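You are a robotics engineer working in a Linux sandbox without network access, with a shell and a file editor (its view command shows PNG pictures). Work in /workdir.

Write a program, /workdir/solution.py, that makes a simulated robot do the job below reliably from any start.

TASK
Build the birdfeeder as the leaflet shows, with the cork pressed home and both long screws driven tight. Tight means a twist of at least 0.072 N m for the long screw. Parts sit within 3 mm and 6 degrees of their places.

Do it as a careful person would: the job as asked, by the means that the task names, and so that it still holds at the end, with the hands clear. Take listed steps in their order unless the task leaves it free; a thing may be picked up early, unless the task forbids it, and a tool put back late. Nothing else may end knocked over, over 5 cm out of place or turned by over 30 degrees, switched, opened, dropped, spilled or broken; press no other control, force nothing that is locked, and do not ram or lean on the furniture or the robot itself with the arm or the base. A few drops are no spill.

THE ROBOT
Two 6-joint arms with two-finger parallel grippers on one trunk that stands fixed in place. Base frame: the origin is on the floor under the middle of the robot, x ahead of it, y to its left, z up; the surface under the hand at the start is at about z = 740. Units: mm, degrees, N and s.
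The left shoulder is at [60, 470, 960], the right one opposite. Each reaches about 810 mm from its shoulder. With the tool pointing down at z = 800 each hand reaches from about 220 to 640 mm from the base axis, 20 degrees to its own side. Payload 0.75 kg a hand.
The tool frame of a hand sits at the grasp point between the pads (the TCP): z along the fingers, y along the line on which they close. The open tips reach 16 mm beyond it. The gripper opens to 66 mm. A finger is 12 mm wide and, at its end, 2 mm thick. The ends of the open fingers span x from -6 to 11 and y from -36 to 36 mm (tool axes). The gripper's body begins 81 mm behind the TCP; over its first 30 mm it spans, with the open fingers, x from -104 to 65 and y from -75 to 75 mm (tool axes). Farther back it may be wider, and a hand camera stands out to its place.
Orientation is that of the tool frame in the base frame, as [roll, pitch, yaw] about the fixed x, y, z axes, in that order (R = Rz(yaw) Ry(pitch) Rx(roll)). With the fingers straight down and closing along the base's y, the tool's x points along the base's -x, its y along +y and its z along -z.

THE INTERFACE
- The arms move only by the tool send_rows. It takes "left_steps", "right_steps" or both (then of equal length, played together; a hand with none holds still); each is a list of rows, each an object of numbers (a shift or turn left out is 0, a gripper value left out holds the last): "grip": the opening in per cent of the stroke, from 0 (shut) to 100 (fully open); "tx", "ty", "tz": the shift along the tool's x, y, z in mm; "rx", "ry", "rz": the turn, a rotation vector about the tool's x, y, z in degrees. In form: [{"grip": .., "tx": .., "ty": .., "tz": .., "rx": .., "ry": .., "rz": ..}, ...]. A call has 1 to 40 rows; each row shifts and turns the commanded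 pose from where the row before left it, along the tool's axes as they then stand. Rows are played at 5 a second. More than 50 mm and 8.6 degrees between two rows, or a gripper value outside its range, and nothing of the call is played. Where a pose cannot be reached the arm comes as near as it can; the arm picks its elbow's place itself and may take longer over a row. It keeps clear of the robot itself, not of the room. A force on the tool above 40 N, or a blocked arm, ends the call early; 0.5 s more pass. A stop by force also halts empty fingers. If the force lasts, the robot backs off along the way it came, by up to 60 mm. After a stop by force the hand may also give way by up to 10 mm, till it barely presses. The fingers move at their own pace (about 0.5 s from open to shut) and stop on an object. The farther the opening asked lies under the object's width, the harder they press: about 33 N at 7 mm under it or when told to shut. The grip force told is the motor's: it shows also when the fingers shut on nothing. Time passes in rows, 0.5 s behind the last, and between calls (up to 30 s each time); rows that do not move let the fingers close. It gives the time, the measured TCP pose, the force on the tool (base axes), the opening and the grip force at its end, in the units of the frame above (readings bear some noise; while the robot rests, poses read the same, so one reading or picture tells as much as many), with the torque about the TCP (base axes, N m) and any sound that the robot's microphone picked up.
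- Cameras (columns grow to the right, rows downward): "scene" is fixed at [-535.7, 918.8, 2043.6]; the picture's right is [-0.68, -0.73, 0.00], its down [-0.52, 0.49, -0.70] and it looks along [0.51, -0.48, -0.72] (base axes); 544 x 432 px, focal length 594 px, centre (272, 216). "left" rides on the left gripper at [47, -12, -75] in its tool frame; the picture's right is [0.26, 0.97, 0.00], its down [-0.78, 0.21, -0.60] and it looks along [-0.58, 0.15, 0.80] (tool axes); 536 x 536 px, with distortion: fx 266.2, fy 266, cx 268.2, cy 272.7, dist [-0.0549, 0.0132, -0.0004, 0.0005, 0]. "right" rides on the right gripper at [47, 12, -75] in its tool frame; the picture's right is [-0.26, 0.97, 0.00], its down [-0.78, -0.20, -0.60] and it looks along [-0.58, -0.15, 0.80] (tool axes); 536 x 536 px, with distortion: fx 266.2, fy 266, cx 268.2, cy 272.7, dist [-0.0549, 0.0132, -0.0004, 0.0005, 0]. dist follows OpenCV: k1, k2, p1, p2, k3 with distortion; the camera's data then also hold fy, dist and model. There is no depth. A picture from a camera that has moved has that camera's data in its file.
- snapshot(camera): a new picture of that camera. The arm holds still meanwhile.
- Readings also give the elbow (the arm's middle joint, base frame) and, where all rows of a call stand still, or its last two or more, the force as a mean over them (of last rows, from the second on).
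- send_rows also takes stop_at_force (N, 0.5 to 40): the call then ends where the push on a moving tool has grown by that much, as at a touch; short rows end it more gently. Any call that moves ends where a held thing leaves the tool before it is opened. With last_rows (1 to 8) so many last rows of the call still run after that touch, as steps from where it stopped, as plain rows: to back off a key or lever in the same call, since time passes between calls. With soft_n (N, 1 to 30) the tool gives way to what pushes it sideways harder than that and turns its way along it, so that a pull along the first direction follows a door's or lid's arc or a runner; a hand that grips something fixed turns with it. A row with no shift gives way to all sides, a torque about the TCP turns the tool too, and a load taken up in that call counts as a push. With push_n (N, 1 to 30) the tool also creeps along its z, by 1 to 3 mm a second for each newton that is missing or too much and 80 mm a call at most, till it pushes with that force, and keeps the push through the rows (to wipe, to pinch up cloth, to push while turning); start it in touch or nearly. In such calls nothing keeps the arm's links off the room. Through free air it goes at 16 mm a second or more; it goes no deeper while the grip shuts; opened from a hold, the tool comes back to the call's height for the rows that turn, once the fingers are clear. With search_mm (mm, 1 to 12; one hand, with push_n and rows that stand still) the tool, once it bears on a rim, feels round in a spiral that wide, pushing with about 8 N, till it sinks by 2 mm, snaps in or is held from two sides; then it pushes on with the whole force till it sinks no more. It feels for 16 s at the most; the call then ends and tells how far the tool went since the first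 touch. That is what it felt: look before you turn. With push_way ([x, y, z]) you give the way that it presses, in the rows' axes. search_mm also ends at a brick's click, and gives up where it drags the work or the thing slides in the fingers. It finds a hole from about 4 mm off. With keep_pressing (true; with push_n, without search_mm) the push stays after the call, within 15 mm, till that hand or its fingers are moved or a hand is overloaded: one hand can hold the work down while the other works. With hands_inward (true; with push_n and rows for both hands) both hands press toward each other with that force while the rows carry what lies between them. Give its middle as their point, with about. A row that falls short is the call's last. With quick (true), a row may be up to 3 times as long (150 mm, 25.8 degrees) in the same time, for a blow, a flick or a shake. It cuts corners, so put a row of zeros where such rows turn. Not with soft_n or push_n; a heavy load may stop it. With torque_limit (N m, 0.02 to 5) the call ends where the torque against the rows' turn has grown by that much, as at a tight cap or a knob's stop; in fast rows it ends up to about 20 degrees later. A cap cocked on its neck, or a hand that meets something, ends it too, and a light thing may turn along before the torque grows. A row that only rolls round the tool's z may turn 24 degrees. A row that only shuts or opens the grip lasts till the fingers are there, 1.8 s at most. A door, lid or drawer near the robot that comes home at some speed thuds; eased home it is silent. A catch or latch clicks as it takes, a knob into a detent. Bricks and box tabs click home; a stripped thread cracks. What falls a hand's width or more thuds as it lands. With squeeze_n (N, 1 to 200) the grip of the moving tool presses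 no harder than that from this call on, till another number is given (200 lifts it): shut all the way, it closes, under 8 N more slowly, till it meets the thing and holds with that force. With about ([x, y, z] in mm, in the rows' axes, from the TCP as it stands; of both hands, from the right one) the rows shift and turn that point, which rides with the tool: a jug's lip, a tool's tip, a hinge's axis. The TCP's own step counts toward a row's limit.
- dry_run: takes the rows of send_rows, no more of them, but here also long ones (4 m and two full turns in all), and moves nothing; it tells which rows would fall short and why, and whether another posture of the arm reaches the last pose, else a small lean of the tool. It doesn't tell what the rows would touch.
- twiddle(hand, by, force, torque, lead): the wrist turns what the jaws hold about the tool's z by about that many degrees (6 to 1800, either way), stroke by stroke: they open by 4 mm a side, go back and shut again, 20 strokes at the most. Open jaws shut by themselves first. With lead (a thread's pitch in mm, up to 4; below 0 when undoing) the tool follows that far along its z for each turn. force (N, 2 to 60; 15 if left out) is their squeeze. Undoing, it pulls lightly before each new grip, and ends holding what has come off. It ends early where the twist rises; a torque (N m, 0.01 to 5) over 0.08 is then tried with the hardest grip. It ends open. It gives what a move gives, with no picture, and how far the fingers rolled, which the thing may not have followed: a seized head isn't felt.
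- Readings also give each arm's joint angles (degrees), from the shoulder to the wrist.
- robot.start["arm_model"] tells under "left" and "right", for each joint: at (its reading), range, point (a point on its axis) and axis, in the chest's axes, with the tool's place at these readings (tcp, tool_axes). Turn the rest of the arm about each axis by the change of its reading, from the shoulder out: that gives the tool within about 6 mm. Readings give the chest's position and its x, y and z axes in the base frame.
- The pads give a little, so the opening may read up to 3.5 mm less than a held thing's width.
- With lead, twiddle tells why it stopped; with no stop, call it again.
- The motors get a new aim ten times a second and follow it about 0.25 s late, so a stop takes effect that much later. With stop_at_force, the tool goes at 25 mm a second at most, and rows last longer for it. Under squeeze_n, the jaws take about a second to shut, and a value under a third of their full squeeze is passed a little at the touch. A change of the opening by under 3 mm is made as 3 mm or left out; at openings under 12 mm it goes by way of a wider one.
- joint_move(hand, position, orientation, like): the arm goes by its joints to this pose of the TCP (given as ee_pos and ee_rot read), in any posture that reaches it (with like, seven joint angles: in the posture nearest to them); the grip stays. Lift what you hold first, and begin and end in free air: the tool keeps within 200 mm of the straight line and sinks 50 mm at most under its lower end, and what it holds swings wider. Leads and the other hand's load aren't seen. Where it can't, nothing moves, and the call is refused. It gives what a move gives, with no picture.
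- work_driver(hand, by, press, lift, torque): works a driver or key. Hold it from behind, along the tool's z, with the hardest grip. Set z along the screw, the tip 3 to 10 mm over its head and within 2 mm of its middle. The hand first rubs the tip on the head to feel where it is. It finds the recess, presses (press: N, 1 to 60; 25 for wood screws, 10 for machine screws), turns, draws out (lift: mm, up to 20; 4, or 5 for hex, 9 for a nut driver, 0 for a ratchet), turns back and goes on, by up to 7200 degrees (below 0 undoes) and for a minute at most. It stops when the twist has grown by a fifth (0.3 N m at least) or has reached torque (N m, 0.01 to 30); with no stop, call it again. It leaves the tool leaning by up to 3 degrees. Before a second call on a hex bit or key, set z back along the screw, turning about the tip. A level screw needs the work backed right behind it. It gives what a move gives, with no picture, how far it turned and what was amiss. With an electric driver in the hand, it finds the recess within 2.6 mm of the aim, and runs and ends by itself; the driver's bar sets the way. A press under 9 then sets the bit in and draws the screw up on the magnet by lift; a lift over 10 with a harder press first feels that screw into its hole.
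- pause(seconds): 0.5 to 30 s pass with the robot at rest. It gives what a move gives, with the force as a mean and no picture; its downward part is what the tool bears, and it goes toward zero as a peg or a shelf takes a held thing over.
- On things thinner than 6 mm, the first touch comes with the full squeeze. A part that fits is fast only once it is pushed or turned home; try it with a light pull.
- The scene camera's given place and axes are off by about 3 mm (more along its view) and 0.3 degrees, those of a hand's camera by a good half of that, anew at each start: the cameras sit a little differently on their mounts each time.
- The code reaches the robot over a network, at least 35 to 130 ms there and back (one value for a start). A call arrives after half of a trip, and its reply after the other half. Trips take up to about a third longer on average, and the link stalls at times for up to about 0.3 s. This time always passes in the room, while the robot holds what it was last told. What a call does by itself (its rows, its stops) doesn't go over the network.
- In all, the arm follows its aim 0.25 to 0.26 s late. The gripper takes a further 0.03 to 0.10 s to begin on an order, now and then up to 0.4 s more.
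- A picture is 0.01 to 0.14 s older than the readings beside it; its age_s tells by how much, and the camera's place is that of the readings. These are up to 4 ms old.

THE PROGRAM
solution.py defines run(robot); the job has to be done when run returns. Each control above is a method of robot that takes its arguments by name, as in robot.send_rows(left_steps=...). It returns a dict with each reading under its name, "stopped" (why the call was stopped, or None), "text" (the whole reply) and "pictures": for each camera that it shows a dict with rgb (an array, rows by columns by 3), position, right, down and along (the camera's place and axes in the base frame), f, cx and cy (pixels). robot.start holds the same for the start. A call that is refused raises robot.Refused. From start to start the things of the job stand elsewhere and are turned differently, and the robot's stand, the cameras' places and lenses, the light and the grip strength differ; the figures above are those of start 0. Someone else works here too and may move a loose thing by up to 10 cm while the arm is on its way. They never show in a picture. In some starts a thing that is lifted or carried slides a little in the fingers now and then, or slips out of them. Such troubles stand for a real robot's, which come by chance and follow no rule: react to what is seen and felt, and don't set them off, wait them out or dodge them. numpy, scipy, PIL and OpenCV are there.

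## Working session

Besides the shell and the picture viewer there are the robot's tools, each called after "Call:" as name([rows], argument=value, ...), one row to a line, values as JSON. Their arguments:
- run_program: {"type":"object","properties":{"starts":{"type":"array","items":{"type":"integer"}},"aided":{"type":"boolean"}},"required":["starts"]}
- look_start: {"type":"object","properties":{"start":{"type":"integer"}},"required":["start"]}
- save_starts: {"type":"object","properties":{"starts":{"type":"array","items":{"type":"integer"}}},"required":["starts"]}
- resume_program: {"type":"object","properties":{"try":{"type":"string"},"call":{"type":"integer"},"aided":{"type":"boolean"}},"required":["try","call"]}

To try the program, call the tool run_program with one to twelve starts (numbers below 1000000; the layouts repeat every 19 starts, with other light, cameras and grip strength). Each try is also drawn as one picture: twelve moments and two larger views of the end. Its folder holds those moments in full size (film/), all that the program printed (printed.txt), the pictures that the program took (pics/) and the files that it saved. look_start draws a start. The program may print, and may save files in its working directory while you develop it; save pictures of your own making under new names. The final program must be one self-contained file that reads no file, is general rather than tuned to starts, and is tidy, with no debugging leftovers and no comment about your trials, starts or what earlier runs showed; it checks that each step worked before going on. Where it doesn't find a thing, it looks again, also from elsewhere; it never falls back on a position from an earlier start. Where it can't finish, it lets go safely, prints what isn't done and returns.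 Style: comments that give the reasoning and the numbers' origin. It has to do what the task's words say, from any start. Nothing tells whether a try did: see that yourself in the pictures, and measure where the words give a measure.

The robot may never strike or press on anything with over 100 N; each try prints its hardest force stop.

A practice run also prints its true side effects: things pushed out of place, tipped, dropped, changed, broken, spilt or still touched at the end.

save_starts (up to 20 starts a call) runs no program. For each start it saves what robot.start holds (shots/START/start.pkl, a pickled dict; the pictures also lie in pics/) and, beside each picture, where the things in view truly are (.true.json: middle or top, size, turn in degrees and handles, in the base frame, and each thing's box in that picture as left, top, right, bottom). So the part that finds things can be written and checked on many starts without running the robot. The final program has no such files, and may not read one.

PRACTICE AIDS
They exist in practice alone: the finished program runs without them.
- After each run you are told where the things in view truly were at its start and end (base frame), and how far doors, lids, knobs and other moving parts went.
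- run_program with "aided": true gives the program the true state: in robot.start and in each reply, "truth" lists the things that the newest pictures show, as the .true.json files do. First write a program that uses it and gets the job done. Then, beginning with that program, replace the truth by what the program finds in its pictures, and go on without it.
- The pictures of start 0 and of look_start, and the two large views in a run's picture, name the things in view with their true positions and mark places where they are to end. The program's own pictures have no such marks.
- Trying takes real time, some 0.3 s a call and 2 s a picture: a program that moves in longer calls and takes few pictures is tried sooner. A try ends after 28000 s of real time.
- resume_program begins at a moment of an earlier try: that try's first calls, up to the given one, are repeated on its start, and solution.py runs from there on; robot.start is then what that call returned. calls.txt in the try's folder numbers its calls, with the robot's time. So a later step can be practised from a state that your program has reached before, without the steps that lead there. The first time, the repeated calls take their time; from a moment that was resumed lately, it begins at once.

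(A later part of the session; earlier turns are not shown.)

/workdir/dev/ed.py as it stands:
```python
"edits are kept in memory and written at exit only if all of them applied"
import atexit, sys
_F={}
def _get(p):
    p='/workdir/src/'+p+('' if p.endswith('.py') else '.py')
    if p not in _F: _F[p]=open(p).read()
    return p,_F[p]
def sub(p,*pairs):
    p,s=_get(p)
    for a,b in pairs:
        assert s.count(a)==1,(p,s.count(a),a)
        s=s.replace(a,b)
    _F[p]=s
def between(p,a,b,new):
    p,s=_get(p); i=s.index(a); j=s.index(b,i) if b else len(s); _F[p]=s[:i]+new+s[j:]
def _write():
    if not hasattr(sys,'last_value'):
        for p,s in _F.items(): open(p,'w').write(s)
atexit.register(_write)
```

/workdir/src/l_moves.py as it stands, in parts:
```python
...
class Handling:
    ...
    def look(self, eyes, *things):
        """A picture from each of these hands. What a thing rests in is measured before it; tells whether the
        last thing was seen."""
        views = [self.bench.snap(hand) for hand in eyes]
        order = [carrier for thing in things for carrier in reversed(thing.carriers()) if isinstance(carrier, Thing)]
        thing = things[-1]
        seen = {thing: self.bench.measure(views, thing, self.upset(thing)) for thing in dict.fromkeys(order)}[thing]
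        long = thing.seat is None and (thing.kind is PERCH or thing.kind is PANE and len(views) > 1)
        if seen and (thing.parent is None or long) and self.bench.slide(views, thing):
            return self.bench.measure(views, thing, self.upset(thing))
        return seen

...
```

```bash
cd /workdir && cat > tmp/e.py <<'EOF'
exec(open('dev/ed.py').read())
sub('l_moves.py', ('''        long = thing.seat is None and (thing.kind is PERCH or thing.kind is PANE and len(views) > 1)
''', '''        long = thing.kind is PERCH and thing.seat is None or thing.kind is PANE and thing.parent in eyes and len(eyes) > 1
'''))
EOF
python tmp/e.py; echo '{"troubles":8}' > tmp/cfg.json; grep -l "left the tool" runs/*/printed.txt | while read f; do echo "$f: $(grep 'left the tool' $f | cut -d: -f1 | tr '\n' ',') => $(grep -c 'is built' $f)"; done; ls runs | wc -l; grep -l "is built\|Stopped" runs/*/printed.txt | wc -l; cat src/j_survey.py
```

```text
runs/028_start69/printed.txt: the base, => 0
runs/028_start71/printed.txt: the perch, => 0
runs/028_start74/printed.txt: the gable, => 0
runs/030_start85/printed.txt: the perch, => 0
runs/030_start88/printed.txt: the gable, => 0
runs/041_start116/printed.txt: the gable, => 1
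runs/042_start122/printed.txt: the roof, => 1
runs/043_start133/printed.txt: the gable, => 1
runs/043_start137/printed.txt: the roof, => 1
runs/054_start144/printed.txt: the gable, => 1
runs/054_start147/printed.txt: the base, => 0
runs/054_start148/printed.txt: the base, => 1
runs/056_start167/printed.txt: the roof, => 1
177
115


# ----------------------------------------------------------------------------
# The survey: views from above, which calibrate the arms on the base and cover the table.
# ----------------------------------------------------------------------------
LOW, HIGH = (170, -500), (750, 590)   # the corners of the table's part that is within reach
CELLS = np.array([(x, y, TABLE + 15.0) for x in range(LOW[0] + 10, HIGH[0], 25) for y in range(LOW[1], HIGH[1], 25)])
# Large and plain things first: each hides its own edges from the search for the next.
STOCK = ((LEAFLET, 1), (ROOF, 1), (DRIVER, 1), (DRIVER_BLOCK, 1), (SCREW_BLOCK, 1), (PERCH_RACK, 1), (GABLE, 2), (WEDGE, 1),
         (PANE_RACK, 1), (PERCH, 2), (CORK, 1), (HANGER, 1))


def lying(kind, mm, degrees):
    """The deviations of a thing that rests on the table; a round one has no yaw to be unsure of."""
    return spread((mm, mm, 0.2), (0.1, 0.1, degrees if kind.symmetry > 15 else 0.1))


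class Survey:
    def __init__(self, bench):
        self.bench, self.views, self.base = bench, [], None
        self.misses = []   # the places at which a thing has been missed
        self.seen = np.zeros(len(CELLS))
        self.outlooks = {hand: self.draw_outlooks(hand) for hand in bench.hands}

    def draw_outlooks(self, hand):
        """Viewpoints drawn at random high over the hand's side: joints, how well each cell shows, camera."""
        space, random, found = Space(hand, UNSEEN), np.random.default_rng(1), []
        point = Viewpoint(hand, hand.q, OPENING)
        while len(found) < 400:
            x, y, z, yaw, pitch, roll = random.uniform((200, -20, 1010, -130, -25, -20), (560, 560, 1090, 130, 35, 20))
            point.q = hand.joints_for(pose((x, y * hand.side, z), facing(yaw, pitch, roll)), margin=12)
            if point.q is not None and point.q[4] > 25 and abs(point.q[3]) < 70 and space.room(point.q, OPENING) >= BERTH:
                found.append((point.q, self.quality(point), point.pose()))
        return found

    @staticmethod
    def quality(point):
        """For each cell: 1 where a millimetre of it covers 0.6 pixels or more."""
        T = point.pose()
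        sight = CELLS - T[:3, 3]
        density = point.lens.focal[0] ** 2 * -sight[:, 2] / np.linalg.norm(sight, axis=1) ** 3
        return np.minimum(density / 0.6 ** 2, 1) * point.shows(apply(inv(T), CELLS))

    def view_from(self, hand, merit):
        """Takes a picture from the outlook of most merit for the way there. None is used twice."""
        outlooks = self.outlooks[hand]
        outlooks.sort(key=lambda outlook: merit(*outlook) / (1 + np.abs(outlook[0] - hand.q).max() / 250))
        q = outlooks.pop()[0]
        self.bench.make_way(hand, [q])
        self.bench.travel(hand, q, OPENING)
        self.views.append(self.bench.snap(hand))
        self.seen += self.quality(self.views[-1])
        return self.views[-1]

    def calibrate(self, hand):
        """Four views of the base from unlike postures. Till then the camera may be 6 degrees off, so the
        base is searched for in each picture anew. A sharp camera gives it a support of 0.7."""
        point, postures, supports = Viewpoint(hand, hand.q, OPENING), [], []
        middle = np.linalg.norm(CELLS[:, :2] - (460, 20), axis=1) < 200

        def merit(q, cells, camera):
            if self.base is None:
                return np.minimum(cells, np.maximum(1.2 - self.seen, 0.1))[middle].sum()
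            points = apply(inv(camera) @ self.base.T, BASE.shape.wire[::20])
            unlike = min([80] + [np.linalg.norm((q - p) * (1, 1, 1, 1.5, 1.5, 0.5)) for p in postures])
            return point.shows(points).mean() ** 3 / np.linalg.norm(points.mean(0)) * unlike

        for _ in range(9):
            support = self.sight_base(self.view_from(hand, merit))
            if support:
                postures.append(hand.q)
                supports.append(support)
            if len(postures) == 4:
                hand.clarity = min(np.median(supports) / 0.7, 1.0)
                return
        raise Trouble(f'the {hand.name} camera did not find the base')

    def sight_base(self, view):
        """The support for the base in the view, or 0. Wrong fits stay under 0.4; a blurred right one has 0.45."""
        centre, span = (np.array([460, 20]), 200) if self.base is None else (self.base.T[:2, 3], 110)
        for T, _ in Chart([view], centre - span, centre + span, blur=4).places(BASE, 2):
            guess, doubt = inv(view.pose()) @ T, np.diag(spread(20, 5) ** 2)
            match = view.match(BASE.shape, guess, doubt, search=12)
            if match and match.support > 0.42 and match.length > 500:
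                if self.base is None:
                    self.base = self.bench.add(BASE, T, lying(BASE, 30, 10))
                elif np.linalg.norm((T - self.base.T)[:2, 3]) > 45:
                    self.base.put(None, T, lying(BASE, 30, 10))
                turned = abs(wrap(yaw_of(T) - yaw_of(self.base.T))) > 90
                return match.support * (self.bench.absorb([view], self.base, match.T @ flat(0, 0, 0, 180 * turned)) > 0)
        return 0

    def cover(self, hand, wanted, worth):
        """More views while one brings that many cells nearer to what is wanted of each."""
        def gain(q, cells, camera):
            return np.minimum(cells, np.maximum(wanted - self.seen, 0)).sum()

        while max(gain(*outlook) for outlook in self.outlooks[hand]) > worth:
            view = self.view_from(hand, gain)
            if self.base.parent is None and not self.base.lost:
                self.bench.absorb([view], self.base)

    def examine(self, kind, T, thing=None):
        """The support that the four best views give to a thing near that pose, and the pose that they fit."""
        sights = []
        for view in self.views:
            expected, screens = inv(view.pose()) @ T, self.bench.screens(view, thing)[:-1]
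            rows = view.visible(kind.shape, expected, screens, stride=4)
            if len(rows) > 3:
                sights.append((Edges(view.lens, rows, expected, 4 * kind.shape.step).share.sum(), view, expected, screens))
        shown, due, twist = 1e-6, 100.0, np.zeros(6)
        for _, view, expected, screens in sorted(sights, key=lambda sight: -sight[0])[:4]:
            match = view.match(kind.shape, expected, np.diag(spread((4, 4, 1.5), (0.4, 0.4, 3)) ** 2), screens)
            if match:
                shown, due = shown + match.length, due + match.length / max(match.support, 1e-3)
                twist += match.length * to_twist(inv(expected) @ match.T)
        return shown / due, T @ from_twist(twist / shown * (1, 1, 0, 0, 0, 1))

    def rested(self, kind, T):
        """Views from above hardly tell a perch's height, but its place does: along a slot of the rack it lies in that."""
        for rack in self.bench.of(PERCH_RACK) if kind is PERCH else []:
            x, y = apply(inv(rack.pose()), T[:3, 3])[:2]
            if abs(x) < 70 and abs(abs(y) - SLOT) < 12 and abs(wrap(yaw_of(T) - yaw_of(rack.pose()), 180)) < 8:
                return rack.pose() @ flat(x, math.copysign(SLOT, y), 0) @ kind.rests[1]
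        return flat(*T[:2, 3], TABLE, yaw_of(T)) @ kind.rests[0]

    def fits_in(self, kind, T):
        """No two things share a place, but for a driver's shaft and the hole in its block."""
        drivers = self.bench.of(DRIVER) if kind is DRIVER_BLOCK else []
        if drivers and np.abs(np.abs(apply(inv(T), drivers[0].pose()[:3, 3])[:2]) - (41.5, 0)).max() > 12:
            return False
        return all(gap(kind.shape, T, thing.shape, thing.pose(), 0) > -3.5
                   for thing in self.bench.things if not thing.missing() and thing not in drivers)

    def find(self, kind, count, low=LOW, high=HIGH, lead=1.0):
        """Up to that many poses of things of the kind that are not known yet, each with `lead` times the
        merit of the best rival."""
        known = [(thing.shape, thing.pose()) for thing in self.bench.things if not thing.missing()]
        if kind is LEAFLET:
            places = Chart(self.views, (600, -100), (900, 450), known, reach=220).places(kind, 12, (-125, -55))
        else:
            places = Chart(self.views, low, high, known).places(kind, 12)
        turns = (0, 180) if kind is GABLE else (0,)
        # Any pale board's edge scores up to 0.18 as a perch.
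        faint, rated = 0.21 if kind is PERCH else 0.04, []
        for T, score in places:
            # A clear favourite needs no rivals; the leaflet's long edge leaves it free to slide.
            sure = sum(support > 1.5 * kind.least for _, support, _ in rated) >= count
            if score < faint or sure and score < (0.8 if kind is LEAFLET else 0.9) * places[count - 1][1]:
                break
            support, T = max((self.examine(kind, self.rested(kind, T) @ flat(0, 0, 0, yaw)) for yaw in turns), key=lambda fit: fit[0])
            T = self.rested(kind, T)
            if support > kind.least * (0.75 if score > 0.4 else 1) and self.fits_in(kind, T):
                rated.append((score * support ** 2, support, T))
                note('find', kind.name, score, support, T[:3, 3], yaw_of(T))  # DEV
        found = []
        for merit, _, T in sorted(rated, key=lambda rating: -rating[0]):
            if all(gap(kind.shape, T, kind.shape, other, 0) >= 0 and np.linalg.norm((T - other)[:3, 3]) > 10 for _, other in found):
                found.append((merit, T))
        rival = found[count][0] if len(found) > count else 0
        return [T for merit, T in found[:count] if merit >= lead * rival]

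    def fill(self, holder):
        """Racks and blocks tell where their contents stand; the close look before a grasp confirms it."""
        add = self.bench.add
        if holder.kind is PANE_RACK:
            for s in SIGNS:
                add(PANE, pose((0, s * 30, 7.8)), spread((2, 0.5, 0.3), (1, 0.1, 0.3)), holder)
        elif holder.kind is SCREW_BLOCK:
            for s in SIGNS:
                add(SCREW, pose((s * 25, 0, 6)), spread(0.4, (0.25, 0.25, 0.1)), holder)
        elif holder.kind is DRIVER_BLOCK:
            driver, = self.bench.of(DRIVER)
            x = math.copysign(41.5, apply(inv(holder.T), driver.T[:3, 3])[0])
            driver.put(holder, pose((x, 0, 6)), spread(1, (0.7, 0.7, 3)))
            add(HAND_DRIVER, pose((-x, 0, 0)), spread(1, 1), holder)

    def list_stock(self, lead=1.0):
        """Adds what the views show of the things still missing; returns the names of the rest."""
        bench = self.bench
        for kind, count in STOCK:
            if len(bench.of(kind)) < count and (kind is not DRIVER_BLOCK or bench.of(DRIVER)):
                for T in self.find(kind, count - len(bench.of(kind)), lead=lead):
                    self.fill(bench.add(kind, T, lying(kind, 3, 2)))
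        return [kind.name for kind, count in STOCK if len(bench.of(kind)) < count]

    def take_stock(self):
        """Finds everything; while something is missing or in doubt the table is covered more densely."""
        bench = self.bench
        bench.park(bench.right)
        for wanted, lead in ((1.8, 1.8), (3.0, 1.4), (4.2, 1.0)):
            for hand in bench.hands:
                if wanted < 2:
                    self.calibrate(hand)
                self.cover(hand, wanted * (CELLS[:, 1] > (0 if hand is bench.left else -np.inf)), 25)
                bench.park(hand)
            missing = self.list_stock(lead)
            if not missing:
                bench.unseen, self.views = [], []
                return
        raise Trouble('not found: ' + ', '.join(missing))

    def spot(self, thing, false, low, high):
        """Whether the views show a lost thing where it was, unless that place is false, or else on the table within
        the bounds. A thing that left the fingers was last in the air, where chance gives it a support of 0.25."""
        last, thing.lost = thing.pose(), False
        support, T = self.examine(thing.kind, last, thing)
        note('still', thing.kind.name, support)  # DEV
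        if support > max(1.2 * thing.kind.least, 0.34 * (thing.parent is None)) and not false:
            thing.T = thing.T @ inv(last) @ T
            self.bench.belief.loosen(thing.block, lying(thing.kind, 2, 2))
            return True
        thing.lost = True
        for T in self.find(thing.kind, 1 + false, low, high):
            if not false or np.linalg.norm((T - last)[:2, 3]) > 25:
                thing.put(None, T, lying(thing.kind, 3, 2))
                thing.lost = False
                return True
        return False

    def find_again(self, thing):
        """Looks for a thing that did not show where it was thought to be: there and around first, then everywhere.
        Missed three times at one place on the table, it is taken for a false find."""
        last, bench = thing.pose()[:2, 3], self.bench
        self.misses.append(last)
        false = thing.parent is None and thing is not self.base and sum(np.linalg.norm(last - at) < 15 for at in self.misses) == 3
        self.views, self.seen = [], np.zeros(len(CELLS))
        for reach, wanted in ((170, 1.8), (300, 2.5), (1200, 3.0)):
            near = np.abs(CELLS[:, :2] - last).max(1) < reach
            for hand in sorted(bench.hands, key=lambda hand: -hand.side * last[1]):
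                if hand.held is None:
                    self.cover(hand, wanted * near, 0.08 * min(near.sum(), 300))
            if self.spot(thing, false, np.maximum(last - reach, LOW), np.minimum(last + reach, HIGH)):
                if np.linalg.norm(thing.pose()[:2, 3] - last) < 8:
                    # It was there all along, so in this light its edges show poorly from near by.
                    thing.least = min(thing.least, max(0.65 * thing.kind.least, 0.18))
                return
        raise Trouble(f'the {thing.kind.name} is lost')
```

Call:
run_program(starts=[176,177,178,179,181,182,183,184,185,186,187,199], aided=true)

```text
start 176: the program ran to its end; ended at 1390 s after 583 calls; force stops 0; side effects: none; picture: runs/059_start176/film.png
truly, at the start (base frame, mm): feeder base middle [443.0, 48.0, 754.0], turned -79.0 degrees; seed wedge middle [255.0, 87.0, 756.0], turned -109.0 degrees; feeder gable middle [473.0, 521.0, 790.0], turned -72.0 degrees; clear pane middle [460.0, 315.0, 782.0], turned -90.0 degrees; feeder perch middle [244.0, 328.0, 746.0], turned -78.0 degrees; feeder gable middle [309.0, 494.0, 790.0], turned -82.0 degrees; clear pane middle [520.0, 315.0, 782.0], turned -90.0 degrees; feeder perch middle [349.0, 340.0, 756.0], turned -90.0 degrees; green feeder roof middle [305.0, -219.0, 761.0], turned -92.0 degrees; feeder hanger middle [428.0, -191.0, 771.0], turned -85.0 degrees; filler cork middle [403.0, 250.0, 752.0], turned -101.0 degrees; long screw middle [530.0, -110.0, 812.0], turned -90.0 degrees; long screw middle [530.0, -160.0, 812.0], turned -90.0 degrees; electric cross screwdriver middle [529.0, -282.0, 899.0], turned -90.0 degrees; electric cross screwdriver shaft middle [530.0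, -282.0, 795.0], turned to 0.0 degrees (shut 0.0, open 360.0); leaflet middle [717.0, 218.0, 873.0], turned -98.0 degrees
truly, at the end (base frame, mm): feeder base middle [341.0, -162.0, 754.0], turned -90.0 degrees; seed wedge middle [341.0, -161.0, 772.0], turned -90.0 degrees; feeder gable middle [341.0, -86.0, 806.0], turned -90.0 degrees; feeder perch middle [247.0, -161.0, 756.0], turned -90.0 degrees; feeder gable middle [342.0, -236.0, 806.0], turned 90.0 degrees; clear pane middle [306.0, -161.0, 812.0], turned -90.0 degrees; feeder perch middle [436.0, -160.0, 756.0], turned -90.0 degrees; green feeder roof middle [342.0, -161.0, 853.0], turned -90.0 degrees; feeder hanger middle [342.0, -161.0, 905.0], turned -90.0 degrees; filler cork middle [342.0, -161.0, 874.0], turned -100.0 degrees; long screw middle [341.0, -87.0, 815.0], turned -94.0 degrees; long screw middle [342.0, -237.0, 815.0], turned -126.0 degrees; cross screwdriver middle [530.0, -366.0, 841.0], turned -90.0 degrees; electric cross screwdriver middle [528.0, -280.0, 899.0], turned -90.0 degrees; way bar (green end pushed in: it drives in; red: o middle [524.0, -281.0, 848.0], slid to 5.0 (shut -5.0, open 5.0); electric cross screwdriver shaft middle [530.0, -282.0, 795.0], turned to -8030.8 degrees (shut 0.0, open 360.0)
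truly, parts that move: electric cross screwdriver shaft turns from 0 (shut) to 360 (open) degrees: 0 at the start, -8030.8 to 0 on the way, -8030.8 at the end; way bar (green end pushed in: it drives in; red: o slides from -5 (shut) to 5 (open) mm: 5 at the start, 5 to 5 on the way, 5 at the end
The birdfeeder is built.
calls 583 sim 1390 real 1747 cpu 123 MB 402

start 177: the program ran to its end; ended at 1175 s after 500 calls; force stops 0; side effects: none; picture: runs/059_start177/film.png
truly, at the start (base frame, mm): feeder base middle [438.0, -23.0, 754.0], turned -90.0 degrees; seed wedge middle [247.0, 4.0, 756.0], turned -106.0 degrees; feeder gable middle [499.0, 350.0, 790.0], turned -83.0 degrees; clear pane middle [460.0, 215.0, 782.0], turned -90.0 degrees; feeder perch middle [394.0, 224.0, 746.0], turned -95.0 degrees; feeder gable middle [273.0, 407.0, 790.0], turned -118.0 degrees; clear pane middle [520.0, 215.0, 782.0], turned -90.0 degrees; feeder perch middle [349.0, 240.0, 756.0], turned -90.0 degrees; green feeder roof middle [333.0, -361.0, 761.0], turned -113.0 degrees; feeder hanger middle [708.0, -209.0, 771.0], turned 23.0 degrees; filler cork middle [390.0, -194.0, 752.0], turned 177.0 degrees; long screw middle [530.0, -210.0, 812.0], turned -90.0 degrees; long screw middle [530.0, -260.0, 812.0], turned -90.0 degrees; electric cross screwdriver middle [529.0, -383.0, 899.0], turned -90.0 degrees; cross screwdriver middle [530.0, -466.0, 841.0], turned -90.0 degrees
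truly, at the end (base frame, mm): feeder base middle [340.0, -163.0, 754.0], turned -92.0 degrees; seed wedge middle [340.0, -162.0, 772.0], turned -92.0 degrees; feeder gable middle [344.0, -88.0, 806.0], turned -92.0 degrees; feeder perch middle [246.0, -158.0, 756.0], turned -92.0 degrees; feeder gable middle [337.0, -238.0, 806.0], turned 87.0 degrees; clear pane middle [305.0, -161.0, 812.0], turned -92.0 degrees; feeder perch middle [434.0, -166.0, 756.0], turned -92.0 degrees; green feeder roof middle [341.0, -163.0, 853.0], turned -93.0 degrees; feeder hanger middle [341.0, -163.0, 905.0], turned 87.0 degrees; filler cork middle [341.0, -163.0, 874.0], turned 174.0 degrees; long screw middle [343.0, -88.0, 815.0], turned -128.0 degrees; long screw middle [337.0, -238.0, 815.0], turned 144.0 degrees; electric cross screwdriver middle [529.0, -384.0, 899.0], turned -91.0 degrees; cross screwdriver middle [530.0, -466.0, 841.0], turned -90.0 degrees; way bar (green end pushed in: it drives in; red: o middle [524.0, -384.0, 848.0], slid to 5.0 (shut -5.0, open 5.0); electric cross screwdriver shaft middle [529.0, -383.0, 795.0], turned to -4784.3 degrees (shut 0.0, open 360.0)
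truly, parts that move: way bar (green end pushed in: it drives in; red: o slides from -5 (shut) to 5 (open) mm: 5 at the start, 5 to 5 on the way, 5 at the end; electric cross screwdriver shaft turns from 0 (shut) to 360 (open) degrees: 0 at the start, -4784.3 to 0 on the way, -4784.3 at the end
The birdfeeder is built.
calls 500 sim 1175 real 1372 cpu 109 MB 385

start 178: the program ran to its end; ended at 1363 s after 536 calls; force stops 0; side effects: none; picture: runs/059_start178/film.png
truly, at the start (base frame, mm): feeder base middle [487.0, 21.0, 754.0], turned -146.0 degrees; seed wedge middle [263.0, 14.0, 756.0], turned -86.0 degrees; feeder gable middle [554.0, 413.0, 790.0], turned -104.0 degrees; clear pane middle [460.0, 265.0, 782.0], turned -90.0 degrees; feeder perch middle [258.0, 306.0, 746.0], turned -93.0 degrees; feeder gable middle [449.0, 487.0, 790.0], turned -106.0 degrees; clear pane middle [520.0, 265.0, 782.0], turned -90.0 degrees; feeder perch middle [414.0, 294.0, 746.0], turned -87.0 degrees; green feeder roof middle [340.0, -299.0, 761.0], turned -89.0 degrees; feeder hanger middle [463.0, -308.0, 771.0], turned -93.0 degrees; filler cork middle [631.0, -182.0, 752.0], turned -16.0 degrees; long screw middle [530.0, -160.0, 812.0], turned -90.0 degrees; long screw middle [530.0, -210.0, 812.0], turned -90.0 degrees; electric cross screwdriver middle [529.0, -332.0, 899.0], turned -90.0 degrees; cross screwdriver middle [530.0, -416.0, 841.0], turned -90.0 degrees
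truly, at the end (base frame, mm): feeder base middle [343.0, -153.0, 754.0], turned -91.0 degrees; seed wedge middle [344.0, -152.0, 772.0], turned -91.0 degrees; feeder gable middle [344.0, -78.0, 806.0], turned -91.0 degrees; feeder perch middle [249.0, -151.0, 756.0], turned -91.0 degrees; feeder gable middle [343.0, -228.0, 806.0], turned 89.0 degrees; clear pane middle [308.0, -152.0, 812.0], turned -91.0 degrees; feeder perch middle [438.0, -153.0, 756.0], turned -91.0 degrees; green feeder roof middle [344.0, -152.0, 853.0], turned -91.0 degrees; feeder hanger middle [344.0, -152.0, 905.0], turned -91.0 degrees; filler cork middle [344.0, -152.0, 874.0], turned 13.0 degrees; long screw middle [344.0, -78.0, 815.0], turned -134.0 degrees; long screw middle [342.0, -228.0, 815.0], turned 130.0 degrees; cross screwdriver middle [530.0, -416.0, 841.0], turned -90.0 degrees; electric cross screwdriver middle [528.0, -330.0, 899.0], turned -90.0 degrees; way bar (green end pushed in: it drives in; red: o middle [524.0, -331.0, 848.0], slid to 5.0 (shut -5.0, open 5.0); electric cross screwdriver shaft middle [530.0, -332.0, 795.0], turned to -4747.4 degrees (shut 0.0, open 360.0)
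truly, parts that move: electric cross screwdriver shaft turns from 0 (shut) to 360 (open) degrees: 0 at the start, -4747.4 to 0 on the way, -4747.4 at the end; way bar (green end pushed in: it drives in; red: o slides from -5 (shut) to 5 (open) mm: 5 at the start, 5 to 5 on the way, 5 at the end
the cork: the fingers do not get to the cork
The birdfeeder is built.
calls 536 sim 1362 real 1543 cpu 111 MB 385

start 179: the program ran to its end; ended at 1349 s after 551 calls; force stops 0; side effects: none; picture: runs/059_start179/film.png
truly, at the start (base frame, mm): feeder base middle [548.0, 91.0, 754.0], turned -87.0 degrees; seed wedge middle [275.0, 27.0, 756.0], turned -173.0 degrees; feeder gable middle [616.0, 467.0, 790.0], turned -72.0 degrees; clear pane middle [460.0, 315.0, 782.0], turned -90.0 degrees; feeder perch middle [271.0, 221.0, 746.0], turned -68.0 degrees; feeder gable middle [387.0, 509.0, 790.0], turned -127.0 degrees; clear pane middle [520.0, 315.0, 782.0], turned -90.0 degrees; feeder perch middle [383.0, 309.0, 746.0], turned -100.0 degrees; green feeder roof middle [345.0, -216.0, 761.0], turned -86.0 degrees; feeder hanger middle [528.0, -61.0, 771.0], turned 6.0 degrees; filler cork middle [384.0, -5.0, 752.0], turned -96.0 degrees; long screw middle [530.0, -110.0, 812.0], turned -90.0 degrees; long screw middle [530.0, -160.0, 812.0], turned -90.0 degrees; electric cross screwdriver middle [529.0, -283.0, 899.0], turned -90.0 degrees; way bar (green end pushed in: it drives in; red: o middle [524.0, -283.0, 848.0], slid to 5.0 (shut -5.0, open 5.0); leaflet middle [791.0, 248.0, 873.0], turned -87.0 degrees
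truly, at the end (base frame, mm): feeder base middle [344.0, -152.0, 754.0], turned -90.0 degrees; seed wedge middle [344.0, -152.0, 772.0], turned -90.0 degrees; feeder gable middle [345.0, -77.0, 806.0], turned -90.0 degrees; feeder perch middle [438.0, -152.0, 756.0], turned -90.0 degrees; feeder gable middle [344.0, -227.0, 806.0], turned 90.0 degrees; clear pane middle [308.0, -152.0, 812.0], turned -90.0 degrees; feeder perch middle [250.0, -151.0, 756.0], turned -90.0 degrees; green feeder roof middle [344.0, -152.0, 853.0], turned -91.0 degrees; feeder hanger middle [344.0, -152.0, 905.0], turned 89.0 degrees; filler cork middle [344.0, -152.0, 874.0], turned -95.0 degrees; long screw middle [344.0, -227.0, 815.0], turned -126.0 degrees; long screw middle [344.0, -77.0, 815.0], turned -158.0 degrees; cross screwdriver middle [530.0, -366.0, 841.0], turned -90.0 degrees; electric cross screwdriver middle [529.0, -283.0, 899.0], turned -90.0 degrees; way bar (green end pushed in: it drives in; red: o middle [524.0, -283.0, 848.0], slid to 5.0 (shut -5.0, open 5.0); electric cross screwdriver shaft middle [529.0, -283.0, 795.0], turned to -4575.0 degrees (shut 0.0, open 360.0)
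truly, parts that move: way bar (green end pushed in: it drives in; red: o slides from -5 (shut) to 5 (open) mm: 5 at the start, 5 to 5 on the way, 5 at the end; electric cross screwdriver shaft turns from 0 (shut) to 360 (open) degrees: 0 at the start, -4575 to 0 on the way, -4575 at the end
The birdfeeder is built.
calls 551 sim 1349 real 1563 cpu 133 MB 385

start 181: the program ran to its end; ended at 1378 s after 557 calls; force stops 0; side effects: none; picture: runs/059_start181/film.png
truly, at the start (base frame, mm): feeder base middle [477.0, 77.0, 754.0], turned 103.0 degrees; seed wedge middle [286.0, 160.0, 756.0], turned -95.0 degrees; feeder gable middle [541.0, 487.0, 790.0], turned -107.0 degrees; clear pane middle [460.0, 315.0, 782.0], turned -90.0 degrees; feeder perch middle [254.0, 378.0, 746.0], turned -105.0 degrees; feeder gable middle [423.0, 447.0, 790.0], turned -86.0 degrees; clear pane middle [520.0, 315.0, 782.0], turned -90.0 degrees; feeder perch middle [349.0, 340.0, 756.0], turned -90.0 degrees; green feeder roof middle [300.0, -227.0, 761.0], turned -96.0 degrees; feeder hanger middle [461.0, -195.0, 771.0], turned -98.0 degrees; filler cork middle [288.0, -9.0, 752.0], turned -72.0 degrees; long screw middle [530.0, -110.0, 812.0], turned -90.0 degrees; long screw middle [530.0, -160.0, 812.0], turned -90.0 degrees; electric cross screwdriver middle [529.0, -283.0, 899.0], turned -90.0 degrees; cross screwdriver middle [530.0, -366.0, 841.0], turned -90.0 degrees
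truly, at the end (base frame, mm): feeder base middle [336.0, -157.0, 754.0], turned 88.0 degrees; seed wedge middle [336.0, -156.0, 772.0], turned -92.0 degrees; feeder gable middle [339.0, -81.0, 806.0], turned -92.0 degrees; feeder perch middle [242.0, -153.0, 756.0], turned -92.0 degrees; feeder gable middle [334.0, -231.0, 806.0], turned 88.0 degrees; clear pane middle [301.0, -155.0, 812.0], turned -92.0 degrees; feeder perch middle [430.0, -158.0, 756.0], turned -92.0 degrees; green feeder roof middle [336.0, -156.0, 853.0], turned -92.0 degrees; feeder hanger middle [336.0, -156.0, 905.0], turned -91.0 degrees; filler cork middle [336.0, -156.0, 874.0], turned -75.0 degrees; long screw middle [334.0, -232.0, 815.0], turned -131.0 degrees; long screw middle [338.0, -82.0, 815.0], turned -161.0 degrees; cross screwdriver middle [530.0, -366.0, 841.0], turned -90.0 degrees; electric cross screwdriver middle [528.0, -283.0, 899.0], turned -90.0 degrees; way bar (green end pushed in: it drives in; red: o middle [524.0, -283.0, 848.0], slid to 5.0 (shut -5.0, open 5.0); electric cross screwdriver shaft middle [530.0, -283.0, 795.0], turned to -4667.6 degrees (shut 0.0, open 360.0)
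truly, parts that move: way bar (green end pushed in: it drives in; red: o slides from -5 (shut) to 5 (open) mm: 5 at the start, 5 to 5 on the way, 5 at the end; electric cross screwdriver shaft turns from 0 (shut) to 360 (open) degrees: 0 at the start, -4667.6 to 0 on the way, -4667.6 at the end
the perch: the left arm was stopped: stopped in row 1 (left hand): the held thing left the tool; the commanded pose is now the measured one
The birdfeeder is built.
calls 557 sim 1378 real 1531 cpu 124 MB 386

start 182: the program ran to its end; ended at 1289 s after 539 calls; force stops 0; side effects: none; picture: runs/059_start182/film.png
truly, at the start (base frame, mm): feeder base middle [470.0, -36.0, 754.0], turned -95.0 degrees; seed wedge middle [270.0, -22.0, 756.0], turned -121.0 degrees; feeder gable middle [457.0, 403.0, 790.0], turned -81.0 degrees; clear pane middle [460.0, 215.0, 782.0], turned -90.0 degrees; feeder perch middle [257.0, 184.0, 746.0], turned -83.0 degrees; feeder gable middle [317.0, 401.0, 790.0], turned -65.0 degrees; clear pane middle [520.0, 215.0, 782.0], turned -90.0 degrees; feeder perch middle [400.0, 238.0, 746.0], turned -87.0 degrees; green feeder roof middle [387.0, -292.0, 761.0], turned -99.0 degrees; feeder hanger middle [637.0, -126.0, 771.0], turned 76.0 degrees; filler cork middle [262.0, -120.0, 752.0], turned -20.0 degrees; long screw middle [530.0, -210.0, 812.0], turned -90.0 degrees; long screw middle [530.0, -260.0, 812.0], turned -90.0 degrees; electric cross screwdriver middle [529.0, -383.0, 899.0], turned -90.0 degrees; way bar (green end pushed in: it drives in; red: o middle [524.0, -383.0, 848.0], slid to 5.0 (shut -5.0, open 5.0); cross screwdriver middle [530.0, -466.0, 841.0], turned -90.0 degrees
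truly, at the end (base frame, mm): feeder base middle [336.0, -162.0, 754.0], turned -91.0 degrees; seed wedge middle [336.0, -161.0, 772.0], turned 89.0 degrees; feeder gable middle [338.0, -86.0, 806.0], turned -91.0 degrees; feeder perch middle [431.0, -163.0, 756.0], turned -91.0 degrees; feeder gable middle [335.0, -236.0, 806.0], turned 89.0 degrees; clear pane middle [300.0, -160.0, 812.0], turned -91.0 degrees; feeder perch middle [242.0, -159.0, 756.0], turned -91.0 degrees; green feeder roof middle [337.0, -161.0, 853.0], turned -91.0 degrees; feeder hanger middle [336.0, -161.0, 905.0], turned 89.0 degrees; filler cork middle [337.0, -161.0, 874.0], turned -51.0 degrees; long screw middle [335.0, -237.0, 815.0], turned -132.0 degrees; long screw middle [338.0, -87.0, 815.0], turned -96.0 degrees; electric cross screwdriver middle [532.0, -382.0, 899.0], turned -90.0 degrees; cross screwdriver middle [530.0, -466.0, 841.0], turned -90.0 degrees; way bar (green end pushed in: it drives in; red: o middle [526.0, -383.0, 849.0], slid to 5.0 (shut -5.0, open 5.0); electric cross screwdriver shaft middle [530.0, -383.0, 795.0], turned to -4668.2 degrees (shut 0.0, open 360.0)
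truly, parts that move: way bar (green end pushed in: it drives in; red: o slides from -5 (shut) to 5 (open) mm: 5 at the start, 5 to 5 on the way, 5 at the end; electric cross screwdriver shaft turns from 0 (shut) to 360 (open) degrees: 0 at the start, -4668.2 to 0 on the way, -4668.2 at the end
The birdfeeder is built.
calls 539 sim 1288 real 1516 cpu 130 MB 373

start 183: the program ran to its end; ended at 1456 s after 570 calls; force stops 0; side effects: none; picture: runs/059_start183/film.png
truly, at the start (base frame, mm): feeder base middle [390.0, -54.0, 754.0], turned 6.0 degrees; seed wedge middle [208.0, 50.0, 756.0], turned -88.0 degrees; feeder gable middle [468.0, 411.0, 790.0], turned -69.0 degrees; clear pane middle [410.0, 215.0, 782.0], turned -90.0 degrees; feeder perch middle [336.0, 221.0, 746.0], turned -93.0 degrees; feeder gable middle [340.0, 433.0, 790.0], turned -107.0 degrees; clear pane middle [470.0, 215.0, 782.0], turned -90.0 degrees; feeder perch middle [299.0, 240.0, 756.0], turned -90.0 degrees; green feeder roof middle [276.0, -347.0, 761.0], turned -109.0 degrees; feeder hanger middle [641.0, -254.0, 771.0], turned 92.0 degrees; filler cork middle [232.0, -81.0, 752.0], turned -57.0 degrees; long screw middle [480.0, -210.0, 812.0], turned -90.0 degrees; long screw middle [480.0, -260.0, 812.0], turned -90.0 degrees; electric cross screwdriver middle [479.0, -382.0, 899.0], turned -90.0 degrees; way bar (green end pushed in: it drives in; red: o middle [474.0, -382.0, 848.0], slid to 5.0 (shut -5.0, open 5.0); cross screwdriver middle [480.0, -466.0, 841.0], turned -90.0 degrees
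truly, at the end (base frame, mm): feeder base middle [340.0, -163.0, 754.0], turned 88.0 degrees; feeder gable middle [342.0, -87.0, 806.0], turned -92.0 degrees; feeder perch middle [246.0, -159.0, 756.0], turned -92.0 degrees; feeder gable middle [338.0, -238.0, 806.0], turned 88.0 degrees; feeder perch middle [434.0, -165.0, 756.0], turned -92.0 degrees; green feeder roof middle [340.0, -163.0, 853.0], turned -91.0 degrees; feeder hanger middle [341.0, -162.0, 905.0], turned 89.0 degrees; filler cork middle [340.0, -163.0, 874.0], turned -58.0 degrees; long screw middle [342.0, -88.0, 815.0], turned -124.0 degrees; long screw middle [338.0, -238.0, 815.0], turned -12.0 degrees; electric cross screwdriver middle [480.0, -380.0, 899.0], turned -90.0 degrees; cross screwdriver middle [480.0, -466.0, 841.0], turned -90.0 degrees; way bar (green end pushed in: it drives in; red: o middle [475.0, -381.0, 848.0], slid to 5.0 (shut -5.0, open 5.0); electric cross screwdriver shaft middle [480.0, -382.0, 795.0], turned to -7461.6 degrees (shut 0.0, open 360.0)
truly, parts that move: way bar (green end pushed in: it drives in; red: o slides from -5 (shut) to 5 (open) mm: 5 at the start, 5 to 5 on the way, 5 at the end; electric cross screwdriver shaft turns from 0 (shut) to 360 (open) degrees: 0 at the start, -7461.6 to 0 on the way, -7461.6 at the end
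the hanger: the grasp missed the hanger
The birdfeeder is built.
calls 570 sim 1456 real 1435 cpu 176 MB 373

start 184: the program ran to its end; ended at 1228 s after 512 calls; force stops 0; side effects: none; picture: runs/059_start184/film.png
truly, at the start (base frame, mm): feeder base middle [473.0, -37.0, 754.0], turned 101.0 degrees; seed wedge middle [296.0, 30.0, 756.0], turned -96.0 degrees; feeder gable middle [604.0, 326.0, 790.0], turned -97.0 degrees; clear pane middle [460.0, 215.0, 782.0], turned -90.0 degrees; feeder perch middle [229.0, 250.0, 746.0], turned -95.0 degrees; feeder gable middle [436.0, 354.0, 790.0], turned -91.0 degrees; clear pane middle [520.0, 215.0, 782.0], turned -90.0 degrees; feeder perch middle [381.0, 217.0, 746.0], turned -97.0 degrees; green feeder roof middle [296.0, -336.0, 761.0], turned -93.0 degrees; feeder hanger middle [447.0, -276.0, 771.0], turned -97.0 degrees; filler cork middle [253.0, -65.0, 752.0], turned -87.0 degrees; long screw middle [530.0, -210.0, 812.0], turned -90.0 degrees; long screw middle [530.0, -260.0, 812.0], turned -90.0 degrees; electric cross screwdriver middle [529.0, -382.0, 899.0], turned -90.0 degrees; way bar (green end pushed in: it drives in; red: o middle [524.0, -382.0, 848.0], slid to 5.0 (shut -5.0, open 5.0)
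truly, at the end (base frame, mm): feeder base middle [342.0, -161.0, 754.0], turned 88.0 degrees; seed wedge middle [342.0, -160.0, 772.0], turned -92.0 degrees; feeder gable middle [346.0, -86.0, 806.0], turned -92.0 degrees; feeder perch middle [436.0, -164.0, 756.0], turned -92.0 degrees; feeder gable middle [339.0, -236.0, 806.0], turned 88.0 degrees; clear pane middle [307.0, -159.0, 812.0], turned -92.0 degrees; feeder perch middle [248.0, -156.0, 756.0], turned -92.0 degrees; green feeder roof middle [342.0, -161.0, 853.0], turned -93.0 degrees; feeder hanger middle [342.0, -160.0, 905.0], turned -93.0 degrees; filler cork middle [342.0, -161.0, 874.0], turned -74.0 degrees; long screw middle [345.0, -86.0, 815.0], turned -130.0 degrees; long screw middle [339.0, -236.0, 815.0], turned 149.0 degrees; electric cross screwdriver middle [533.0, -385.0, 899.0], turned -90.0 degrees; cross screwdriver middle [530.0, -466.0, 841.0], turned -90.0 degrees; way bar (green end pushed in: it drives in; red: o middle [527.0, -384.0, 849.0], slid to 5.0 (shut -5.0, open 5.0); electric cross screwdriver shaft middle [530.0, -383.0, 795.0], turned to -4840.2 degrees (shut 0.0, open 360.0)
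truly, parts that move: way bar (green end pushed in: it drives in; red: o slides from -5 (shut) to 5 (open) mm: 5 at the start, 5 to 5 on the way, 5 at the end; electric cross screwdriver shaft turns from 0 (shut) to 360 (open) degrees: 0 at the start, -4840.2 to 0 on the way, -4840.2 at the end
The birdfeeder is built.
calls 512 sim 1228 real 1497 cpu 118 MB 373

start 185: the program ran to its end; ended at 1313 s after 541 calls; force stops 0; side effects: none; picture: runs/059_start185/film.png
truly, at the start (base frame, mm): feeder base middle [429.0, -16.0, 754.0], turned -81.0 degrees; seed wedge middle [247.0, -9.0, 756.0], turned -103.0 degrees; feeder gable middle [532.0, 421.0, 790.0], turned -55.0 degrees; clear pane middle [460.0, 215.0, 782.0], turned -90.0 degrees; feeder perch middle [250.0, 210.0, 746.0], turned -73.0 degrees; feeder gable middle [264.0, 389.0, 790.0], turned -87.0 degrees; clear pane middle [520.0, 215.0, 782.0], turned -90.0 degrees; feeder perch middle [379.0, 245.0, 746.0], turned -91.0 degrees; green feeder roof middle [303.0, -339.0, 761.0], turned -97.0 degrees; feeder hanger middle [446.0, -258.0, 771.0], turned -83.0 degrees; filler cork middle [592.0, 11.0, 752.0], turned -2.0 degrees; long screw middle [530.0, -210.0, 812.0], turned -90.0 degrees; long screw middle [530.0, -260.0, 812.0], turned -90.0 degrees; electric cross screwdriver middle [529.0, -382.0, 899.0], turned -90.0 degrees; way bar (green end pushed in: it drives in; red: o middle [524.0, -382.0, 848.0], slid to 5.0 (shut -5.0, open 5.0); leaflet middle [724.0, 42.0, 873.0], turned -90.0 degrees
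truly, at the end (base frame, mm): feeder base middle [310.0, -165.0, 754.0], turned -120.0 degrees; seed wedge middle [310.0, -164.0, 772.0], turned -120.0 degrees; feeder gable middle [348.0, -100.0, 806.0], turned -120.0 degrees; feeder perch middle [391.0, -212.0, 756.0], turned 60.0 degrees; feeder gable middle [273.0, -230.0, 806.0], turned 60.0 degrees; clear pane middle [280.0, -147.0, 812.0], turned -120.0 degrees; feeder perch middle [229.0, -118.0, 756.0], turned -120.0 degrees; green feeder roof middle [311.0, -165.0, 853.0], turned -120.0 degrees; feeder hanger middle [311.0, -166.0, 905.0], turned 60.0 degrees; filler cork middle [311.0, -165.0, 874.0], turned -33.0 degrees; long screw middle [347.0, -100.0, 815.0], turned -159.0 degrees; long screw middle [273.0, -230.0, 815.0], turned -129.0 degrees; electric cross screwdriver middle [528.0, -382.0, 899.0], turned -91.0 degrees; cross screwdriver middle [530.0, -466.0, 841.0], turned -90.0 degrees; way bar (green end pushed in: it drives in; red: o middle [524.0, -383.0, 848.0], slid to 5.0 (shut -5.0, open 5.0); electric cross screwdriver shaft middle [530.0, -383.0, 795.0], turned to -4939.8 degrees (shut 0.0, open 360.0)
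truly, parts that move: way bar (green end pushed in: it drives in; red: o slides from -5 (shut) to 5 (open) mm: 5 at the start, 5 to 5 on the way, 5 at the end; electric cross screwdriver shaft turns from 0 (shut) to 360 (open) degrees: 0 at the start, -4939.8 to 0 on the way, -4939.8 at the end
The birdfeeder is built.
calls 541 sim 1313 real 1494 cpu 114 MB 387

start 186: the program ran to its end; ended at 1426 s after 576 calls; force stops 0; side effects: none; picture: runs/059_start186/film.png
truly, at the start (base frame, mm): feeder base middle [537.0, 51.0, 754.0], turned -4.0 degrees; seed wedge middle [289.0, 132.0, 756.0], turned -87.0 degrees; feeder gable middle [651.0, 432.0, 790.0], turned -80.0 degrees; clear pane middle [510.0, 315.0, 782.0], turned -90.0 degrees; feeder perch middle [275.0, 340.0, 746.0], turned -89.0 degrees; feeder gable middle [509.0, 474.0, 790.0], turned -100.0 degrees; clear pane middle [570.0, 315.0, 782.0], turned -90.0 degrees; feeder perch middle [445.0, 295.0, 746.0], turned -94.0 degrees; green feeder roof middle [365.0, -224.0, 761.0], turned -92.0 degrees; feeder hanger middle [512.0, -234.0, 771.0], turned 85.0 degrees; filler cork middle [363.0, -7.0, 752.0], turned -125.0 degrees; long screw middle [580.0, -110.0, 812.0], turned -90.0 degrees; long screw middle [580.0, -160.0, 812.0], turned -90.0 degrees; electric cross screwdriver middle [579.0, -283.0, 899.0], turned -90.0 degrees; way bar (green end pushed in: it drives in; red: o middle [574.0, -283.0, 848.0], slid to 5.0 (shut -5.0, open 5.0); electric cross screwdriver shaft middle [580.0, -283.0, 795.0], turned to 0.0 degrees (shut 0.0, open 360.0)
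truly, at the end (base frame, mm): feeder base middle [353.0, -166.0, 754.0], turned 88.0 degrees; seed wedge middle [353.0, -166.0, 772.0], turned -92.0 degrees; feeder gable middle [356.0, -91.0, 806.0], turned -92.0 degrees; feeder perch middle [259.0, -162.0, 756.0], turned -92.0 degrees; feeder gable middle [351.0, -241.0, 806.0], turned 88.0 degrees; clear pane middle [317.0, -165.0, 812.0], turned -92.0 degrees; feeder perch middle [447.0, -168.0, 756.0], turned -92.0 degrees; green feeder roof middle [354.0, -166.0, 853.0], turned -92.0 degrees; feeder hanger middle [354.0, -167.0, 905.0], turned -92.0 degrees; filler cork middle [354.0, -166.0, 874.0], turned -127.0 degrees; long screw middle [355.0, -91.0, 815.0], turned 156.0 degrees; long screw middle [351.0, -241.0, 815.0], turned -128.0 degrees; cross screwdriver middle [580.0, -366.0, 841.0], turned -90.0 degrees; electric cross screwdriver middle [578.0, -280.0, 899.0], turned -90.0 degrees; electric cross screwdriver shaft middle [580.0, -282.0, 795.0], turned to -9118.1 degrees (shut 0.0, open 360.0)
truly, parts that move: way bar (green end pushed in: it drives in; red: o slides from -5 (shut) to 5 (open) mm: 5 at the start, 5 to 5 on the way, 5 at the end; electric cross screwdriver shaft turns from 0 (shut) to 360 (open) degrees: 0 at the start, -9118.1 to 0 on the way, -9118.1 at the end
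The birdfeeder is built.
calls 576 sim 1426 real 1724 cpu 128 MB 374

start 187: the program ran to its end; ended at 1420 s after 565 calls; force stops 0; side effects: none; picture: runs/059_start187/film.png
truly, at the start (base frame, mm): feeder base middle [508.0, 32.0, 754.0], turned -96.0 degrees; seed wedge middle [324.0, -26.0, 756.0], turned -58.0 degrees; feeder gable middle [566.0, 476.0, 790.0], turned -120.0 degrees; clear pane middle [510.0, 265.0, 782.0], turned -90.0 degrees; feeder perch middle [295.0, 291.0, 746.0], turned -96.0 degrees; feeder gable middle [382.0, 471.0, 790.0], turned -89.0 degrees; clear pane middle [570.0, 265.0, 782.0], turned -90.0 degrees; feeder perch middle [431.0, 274.0, 746.0], turned -95.0 degrees; green feeder roof middle [346.0, -261.0, 761.0], turned -94.0 degrees; feeder hanger middle [649.0, -198.0, 771.0], turned -115.0 degrees; filler cork middle [493.0, -221.0, 752.0], turned -66.0 degrees; long screw middle [580.0, -160.0, 812.0], turned -90.0 degrees; long screw middle [580.0, -210.0, 812.0], turned -90.0 degrees; electric cross screwdriver middle [579.0, -332.0, 899.0], turned -90.0 degrees; way bar (green end pushed in: it drives in; red: o middle [574.0, -332.0, 848.0], slid to 5.0 (shut -5.0, open 5.0); electric cross screwdriver shaft middle [580.0, -332.0, 795.0], turned to 0.0 degrees (shut 0.0, open 360.0)
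truly, at the end (base frame, mm): feeder base middle [345.0, -162.0, 754.0], turned -91.0 degrees; seed wedge middle [344.0, -162.0, 772.0], turned -91.0 degrees; feeder gable middle [347.0, -87.0, 806.0], turned -91.0 degrees; feeder perch middle [439.0, -163.0, 756.0], turned 89.0 degrees; feeder gable middle [343.0, -237.0, 806.0], turned 89.0 degrees; clear pane middle [308.0, -161.0, 812.0], turned -91.0 degrees; feeder perch middle [251.0, -160.0, 756.0], turned -91.0 degrees; green feeder roof middle [345.0, -162.0, 853.0], turned -91.0 degrees; feeder hanger middle [345.0, -162.0, 905.0], turned -91.0 degrees; filler cork middle [345.0, -162.0, 874.0], turned -37.0 degrees; long screw middle [346.0, -87.0, 815.0], turned -162.0 degrees; long screw middle [343.0, -237.0, 815.0], turned -131.0 degrees; electric cross screwdriver middle [577.0, -331.0, 899.0], turned -91.0 degrees; cross screwdriver middle [580.0, -416.0, 841.0], turned -90.0 degrees; way bar (green end pushed in: it drives in; red: o middle [573.0, -332.0, 848.0], slid to 5.0 (shut -5.0, open 5.0); electric cross screwdriver shaft middle [580.0, -332.0, 795.0], turned to -4793.9 degrees (shut 0.0, open 360.0)
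truly, parts that move: way bar (green end pushed in: it drives in; red: o slides from -5 (shut) to 5 (open) mm: 5 at the start, 5 to 5 on the way, 5 at the end; electric cross screwdriver shaft turns from 0 (shut) to 360 (open) degrees: 0 at the start, -4793.9 to 0 on the way, -4793.9 at the end
The birdfeeder is built.
calls 565 sim 1420 real 1739 cpu 154 MB 389

start 199: the program ran to its end; ended at 1517 s after 619 calls; force stops 0; side effects: none; picture: runs/059_start199/film.png
truly, at the start (base frame, mm): feeder base middle [366.0, -57.0, 754.0], turned -94.0 degrees; seed wedge middle [198.0, 43.0, 756.0], turned -91.0 degrees; feeder gable middle [414.0, 361.0, 790.0], turned -69.0 degrees; clear pane middle [410.0, 215.0, 782.0], turned -90.0 degrees; feeder perch middle [188.0, 228.0, 746.0], turned -92.0 degrees; feeder gable middle [259.0, 395.0, 790.0], turned -65.0 degrees; clear pane middle [470.0, 215.0, 782.0], turned -90.0 degrees; feeder perch middle [324.0, 230.0, 746.0], turned -92.0 degrees; green feeder roof middle [251.0, -312.0, 761.0], turned -89.0 degrees; feeder hanger middle [408.0, -365.0, 771.0], turned -74.0 degrees; filler cork middle [418.0, -236.0, 752.0], turned -179.0 degrees; long screw middle [480.0, -210.0, 812.0], turned -90.0 degrees; long screw middle [480.0, -260.0, 812.0], turned -90.0 degrees; electric cross screwdriver middle [479.0, -383.0, 899.0], turned -90.0 degrees; way bar (green end pushed in: it drives in; red: o middle [474.0, -383.0, 848.0], slid to 5.0 (shut -5.0, open 5.0); cross screwdriver middle [480.0, -466.0, 841.0], turned -90.0 degrees
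truly, at the end (base frame, mm): feeder base middle [339.0, -160.0, 754.0], turned -92.0 degrees; seed wedge middle [339.0, -159.0, 772.0], turned -92.0 degrees; feeder gable middle [342.0, -84.0, 806.0], turned -92.0 degrees; feeder perch middle [433.0, -163.0, 756.0], turned -92.0 degrees; feeder gable middle [336.0, -234.0, 806.0], turned 88.0 degrees; clear pane middle [303.0, -157.0, 812.0], turned -92.0 degrees; feeder perch middle [245.0, -155.0, 756.0], turned -92.0 degrees; green feeder roof middle [339.0, -159.0, 853.0], turned -93.0 degrees; feeder hanger middle [339.0, -159.0, 905.0], turned 87.0 degrees; filler cork middle [339.0, -159.0, 874.0], turned 180.0 degrees; long screw middle [342.0, -85.0, 815.0], turned 12.0 degrees; long screw middle [336.0, -235.0, 815.0], turned -32.0 degrees; electric cross screwdriver middle [478.0, -381.0, 899.0], turned -89.0 degrees; cross screwdriver middle [480.0, -466.0, 841.0], turned -90.0 degrees; way bar (green end pushed in: it drives in; red: o middle [474.0, -382.0, 848.0], slid to 5.0 (shut -5.0, open 5.0); electric cross screwdriver shaft middle [480.0, -382.0, 795.0], turned to -18555.2 degrees (shut 0.0, open 360.0)
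truly, parts that move: way bar (green end pushed in: it drives in; red: o slides from -5 (shut) to 5 (open) mm: 5 at the start, 5 to 5 on the way, 5 at the end; electric cross screwdriver shaft turns from 0 (shut) to 360 (open) degrees: 0 at the start, -18555.2 to 0 on the way, -18555.2 at the end
the perch: the fingers do not get to the perch
The birdfeeder is built.
calls 619 sim 1517 real 1858 cpu 180 MB 386
```

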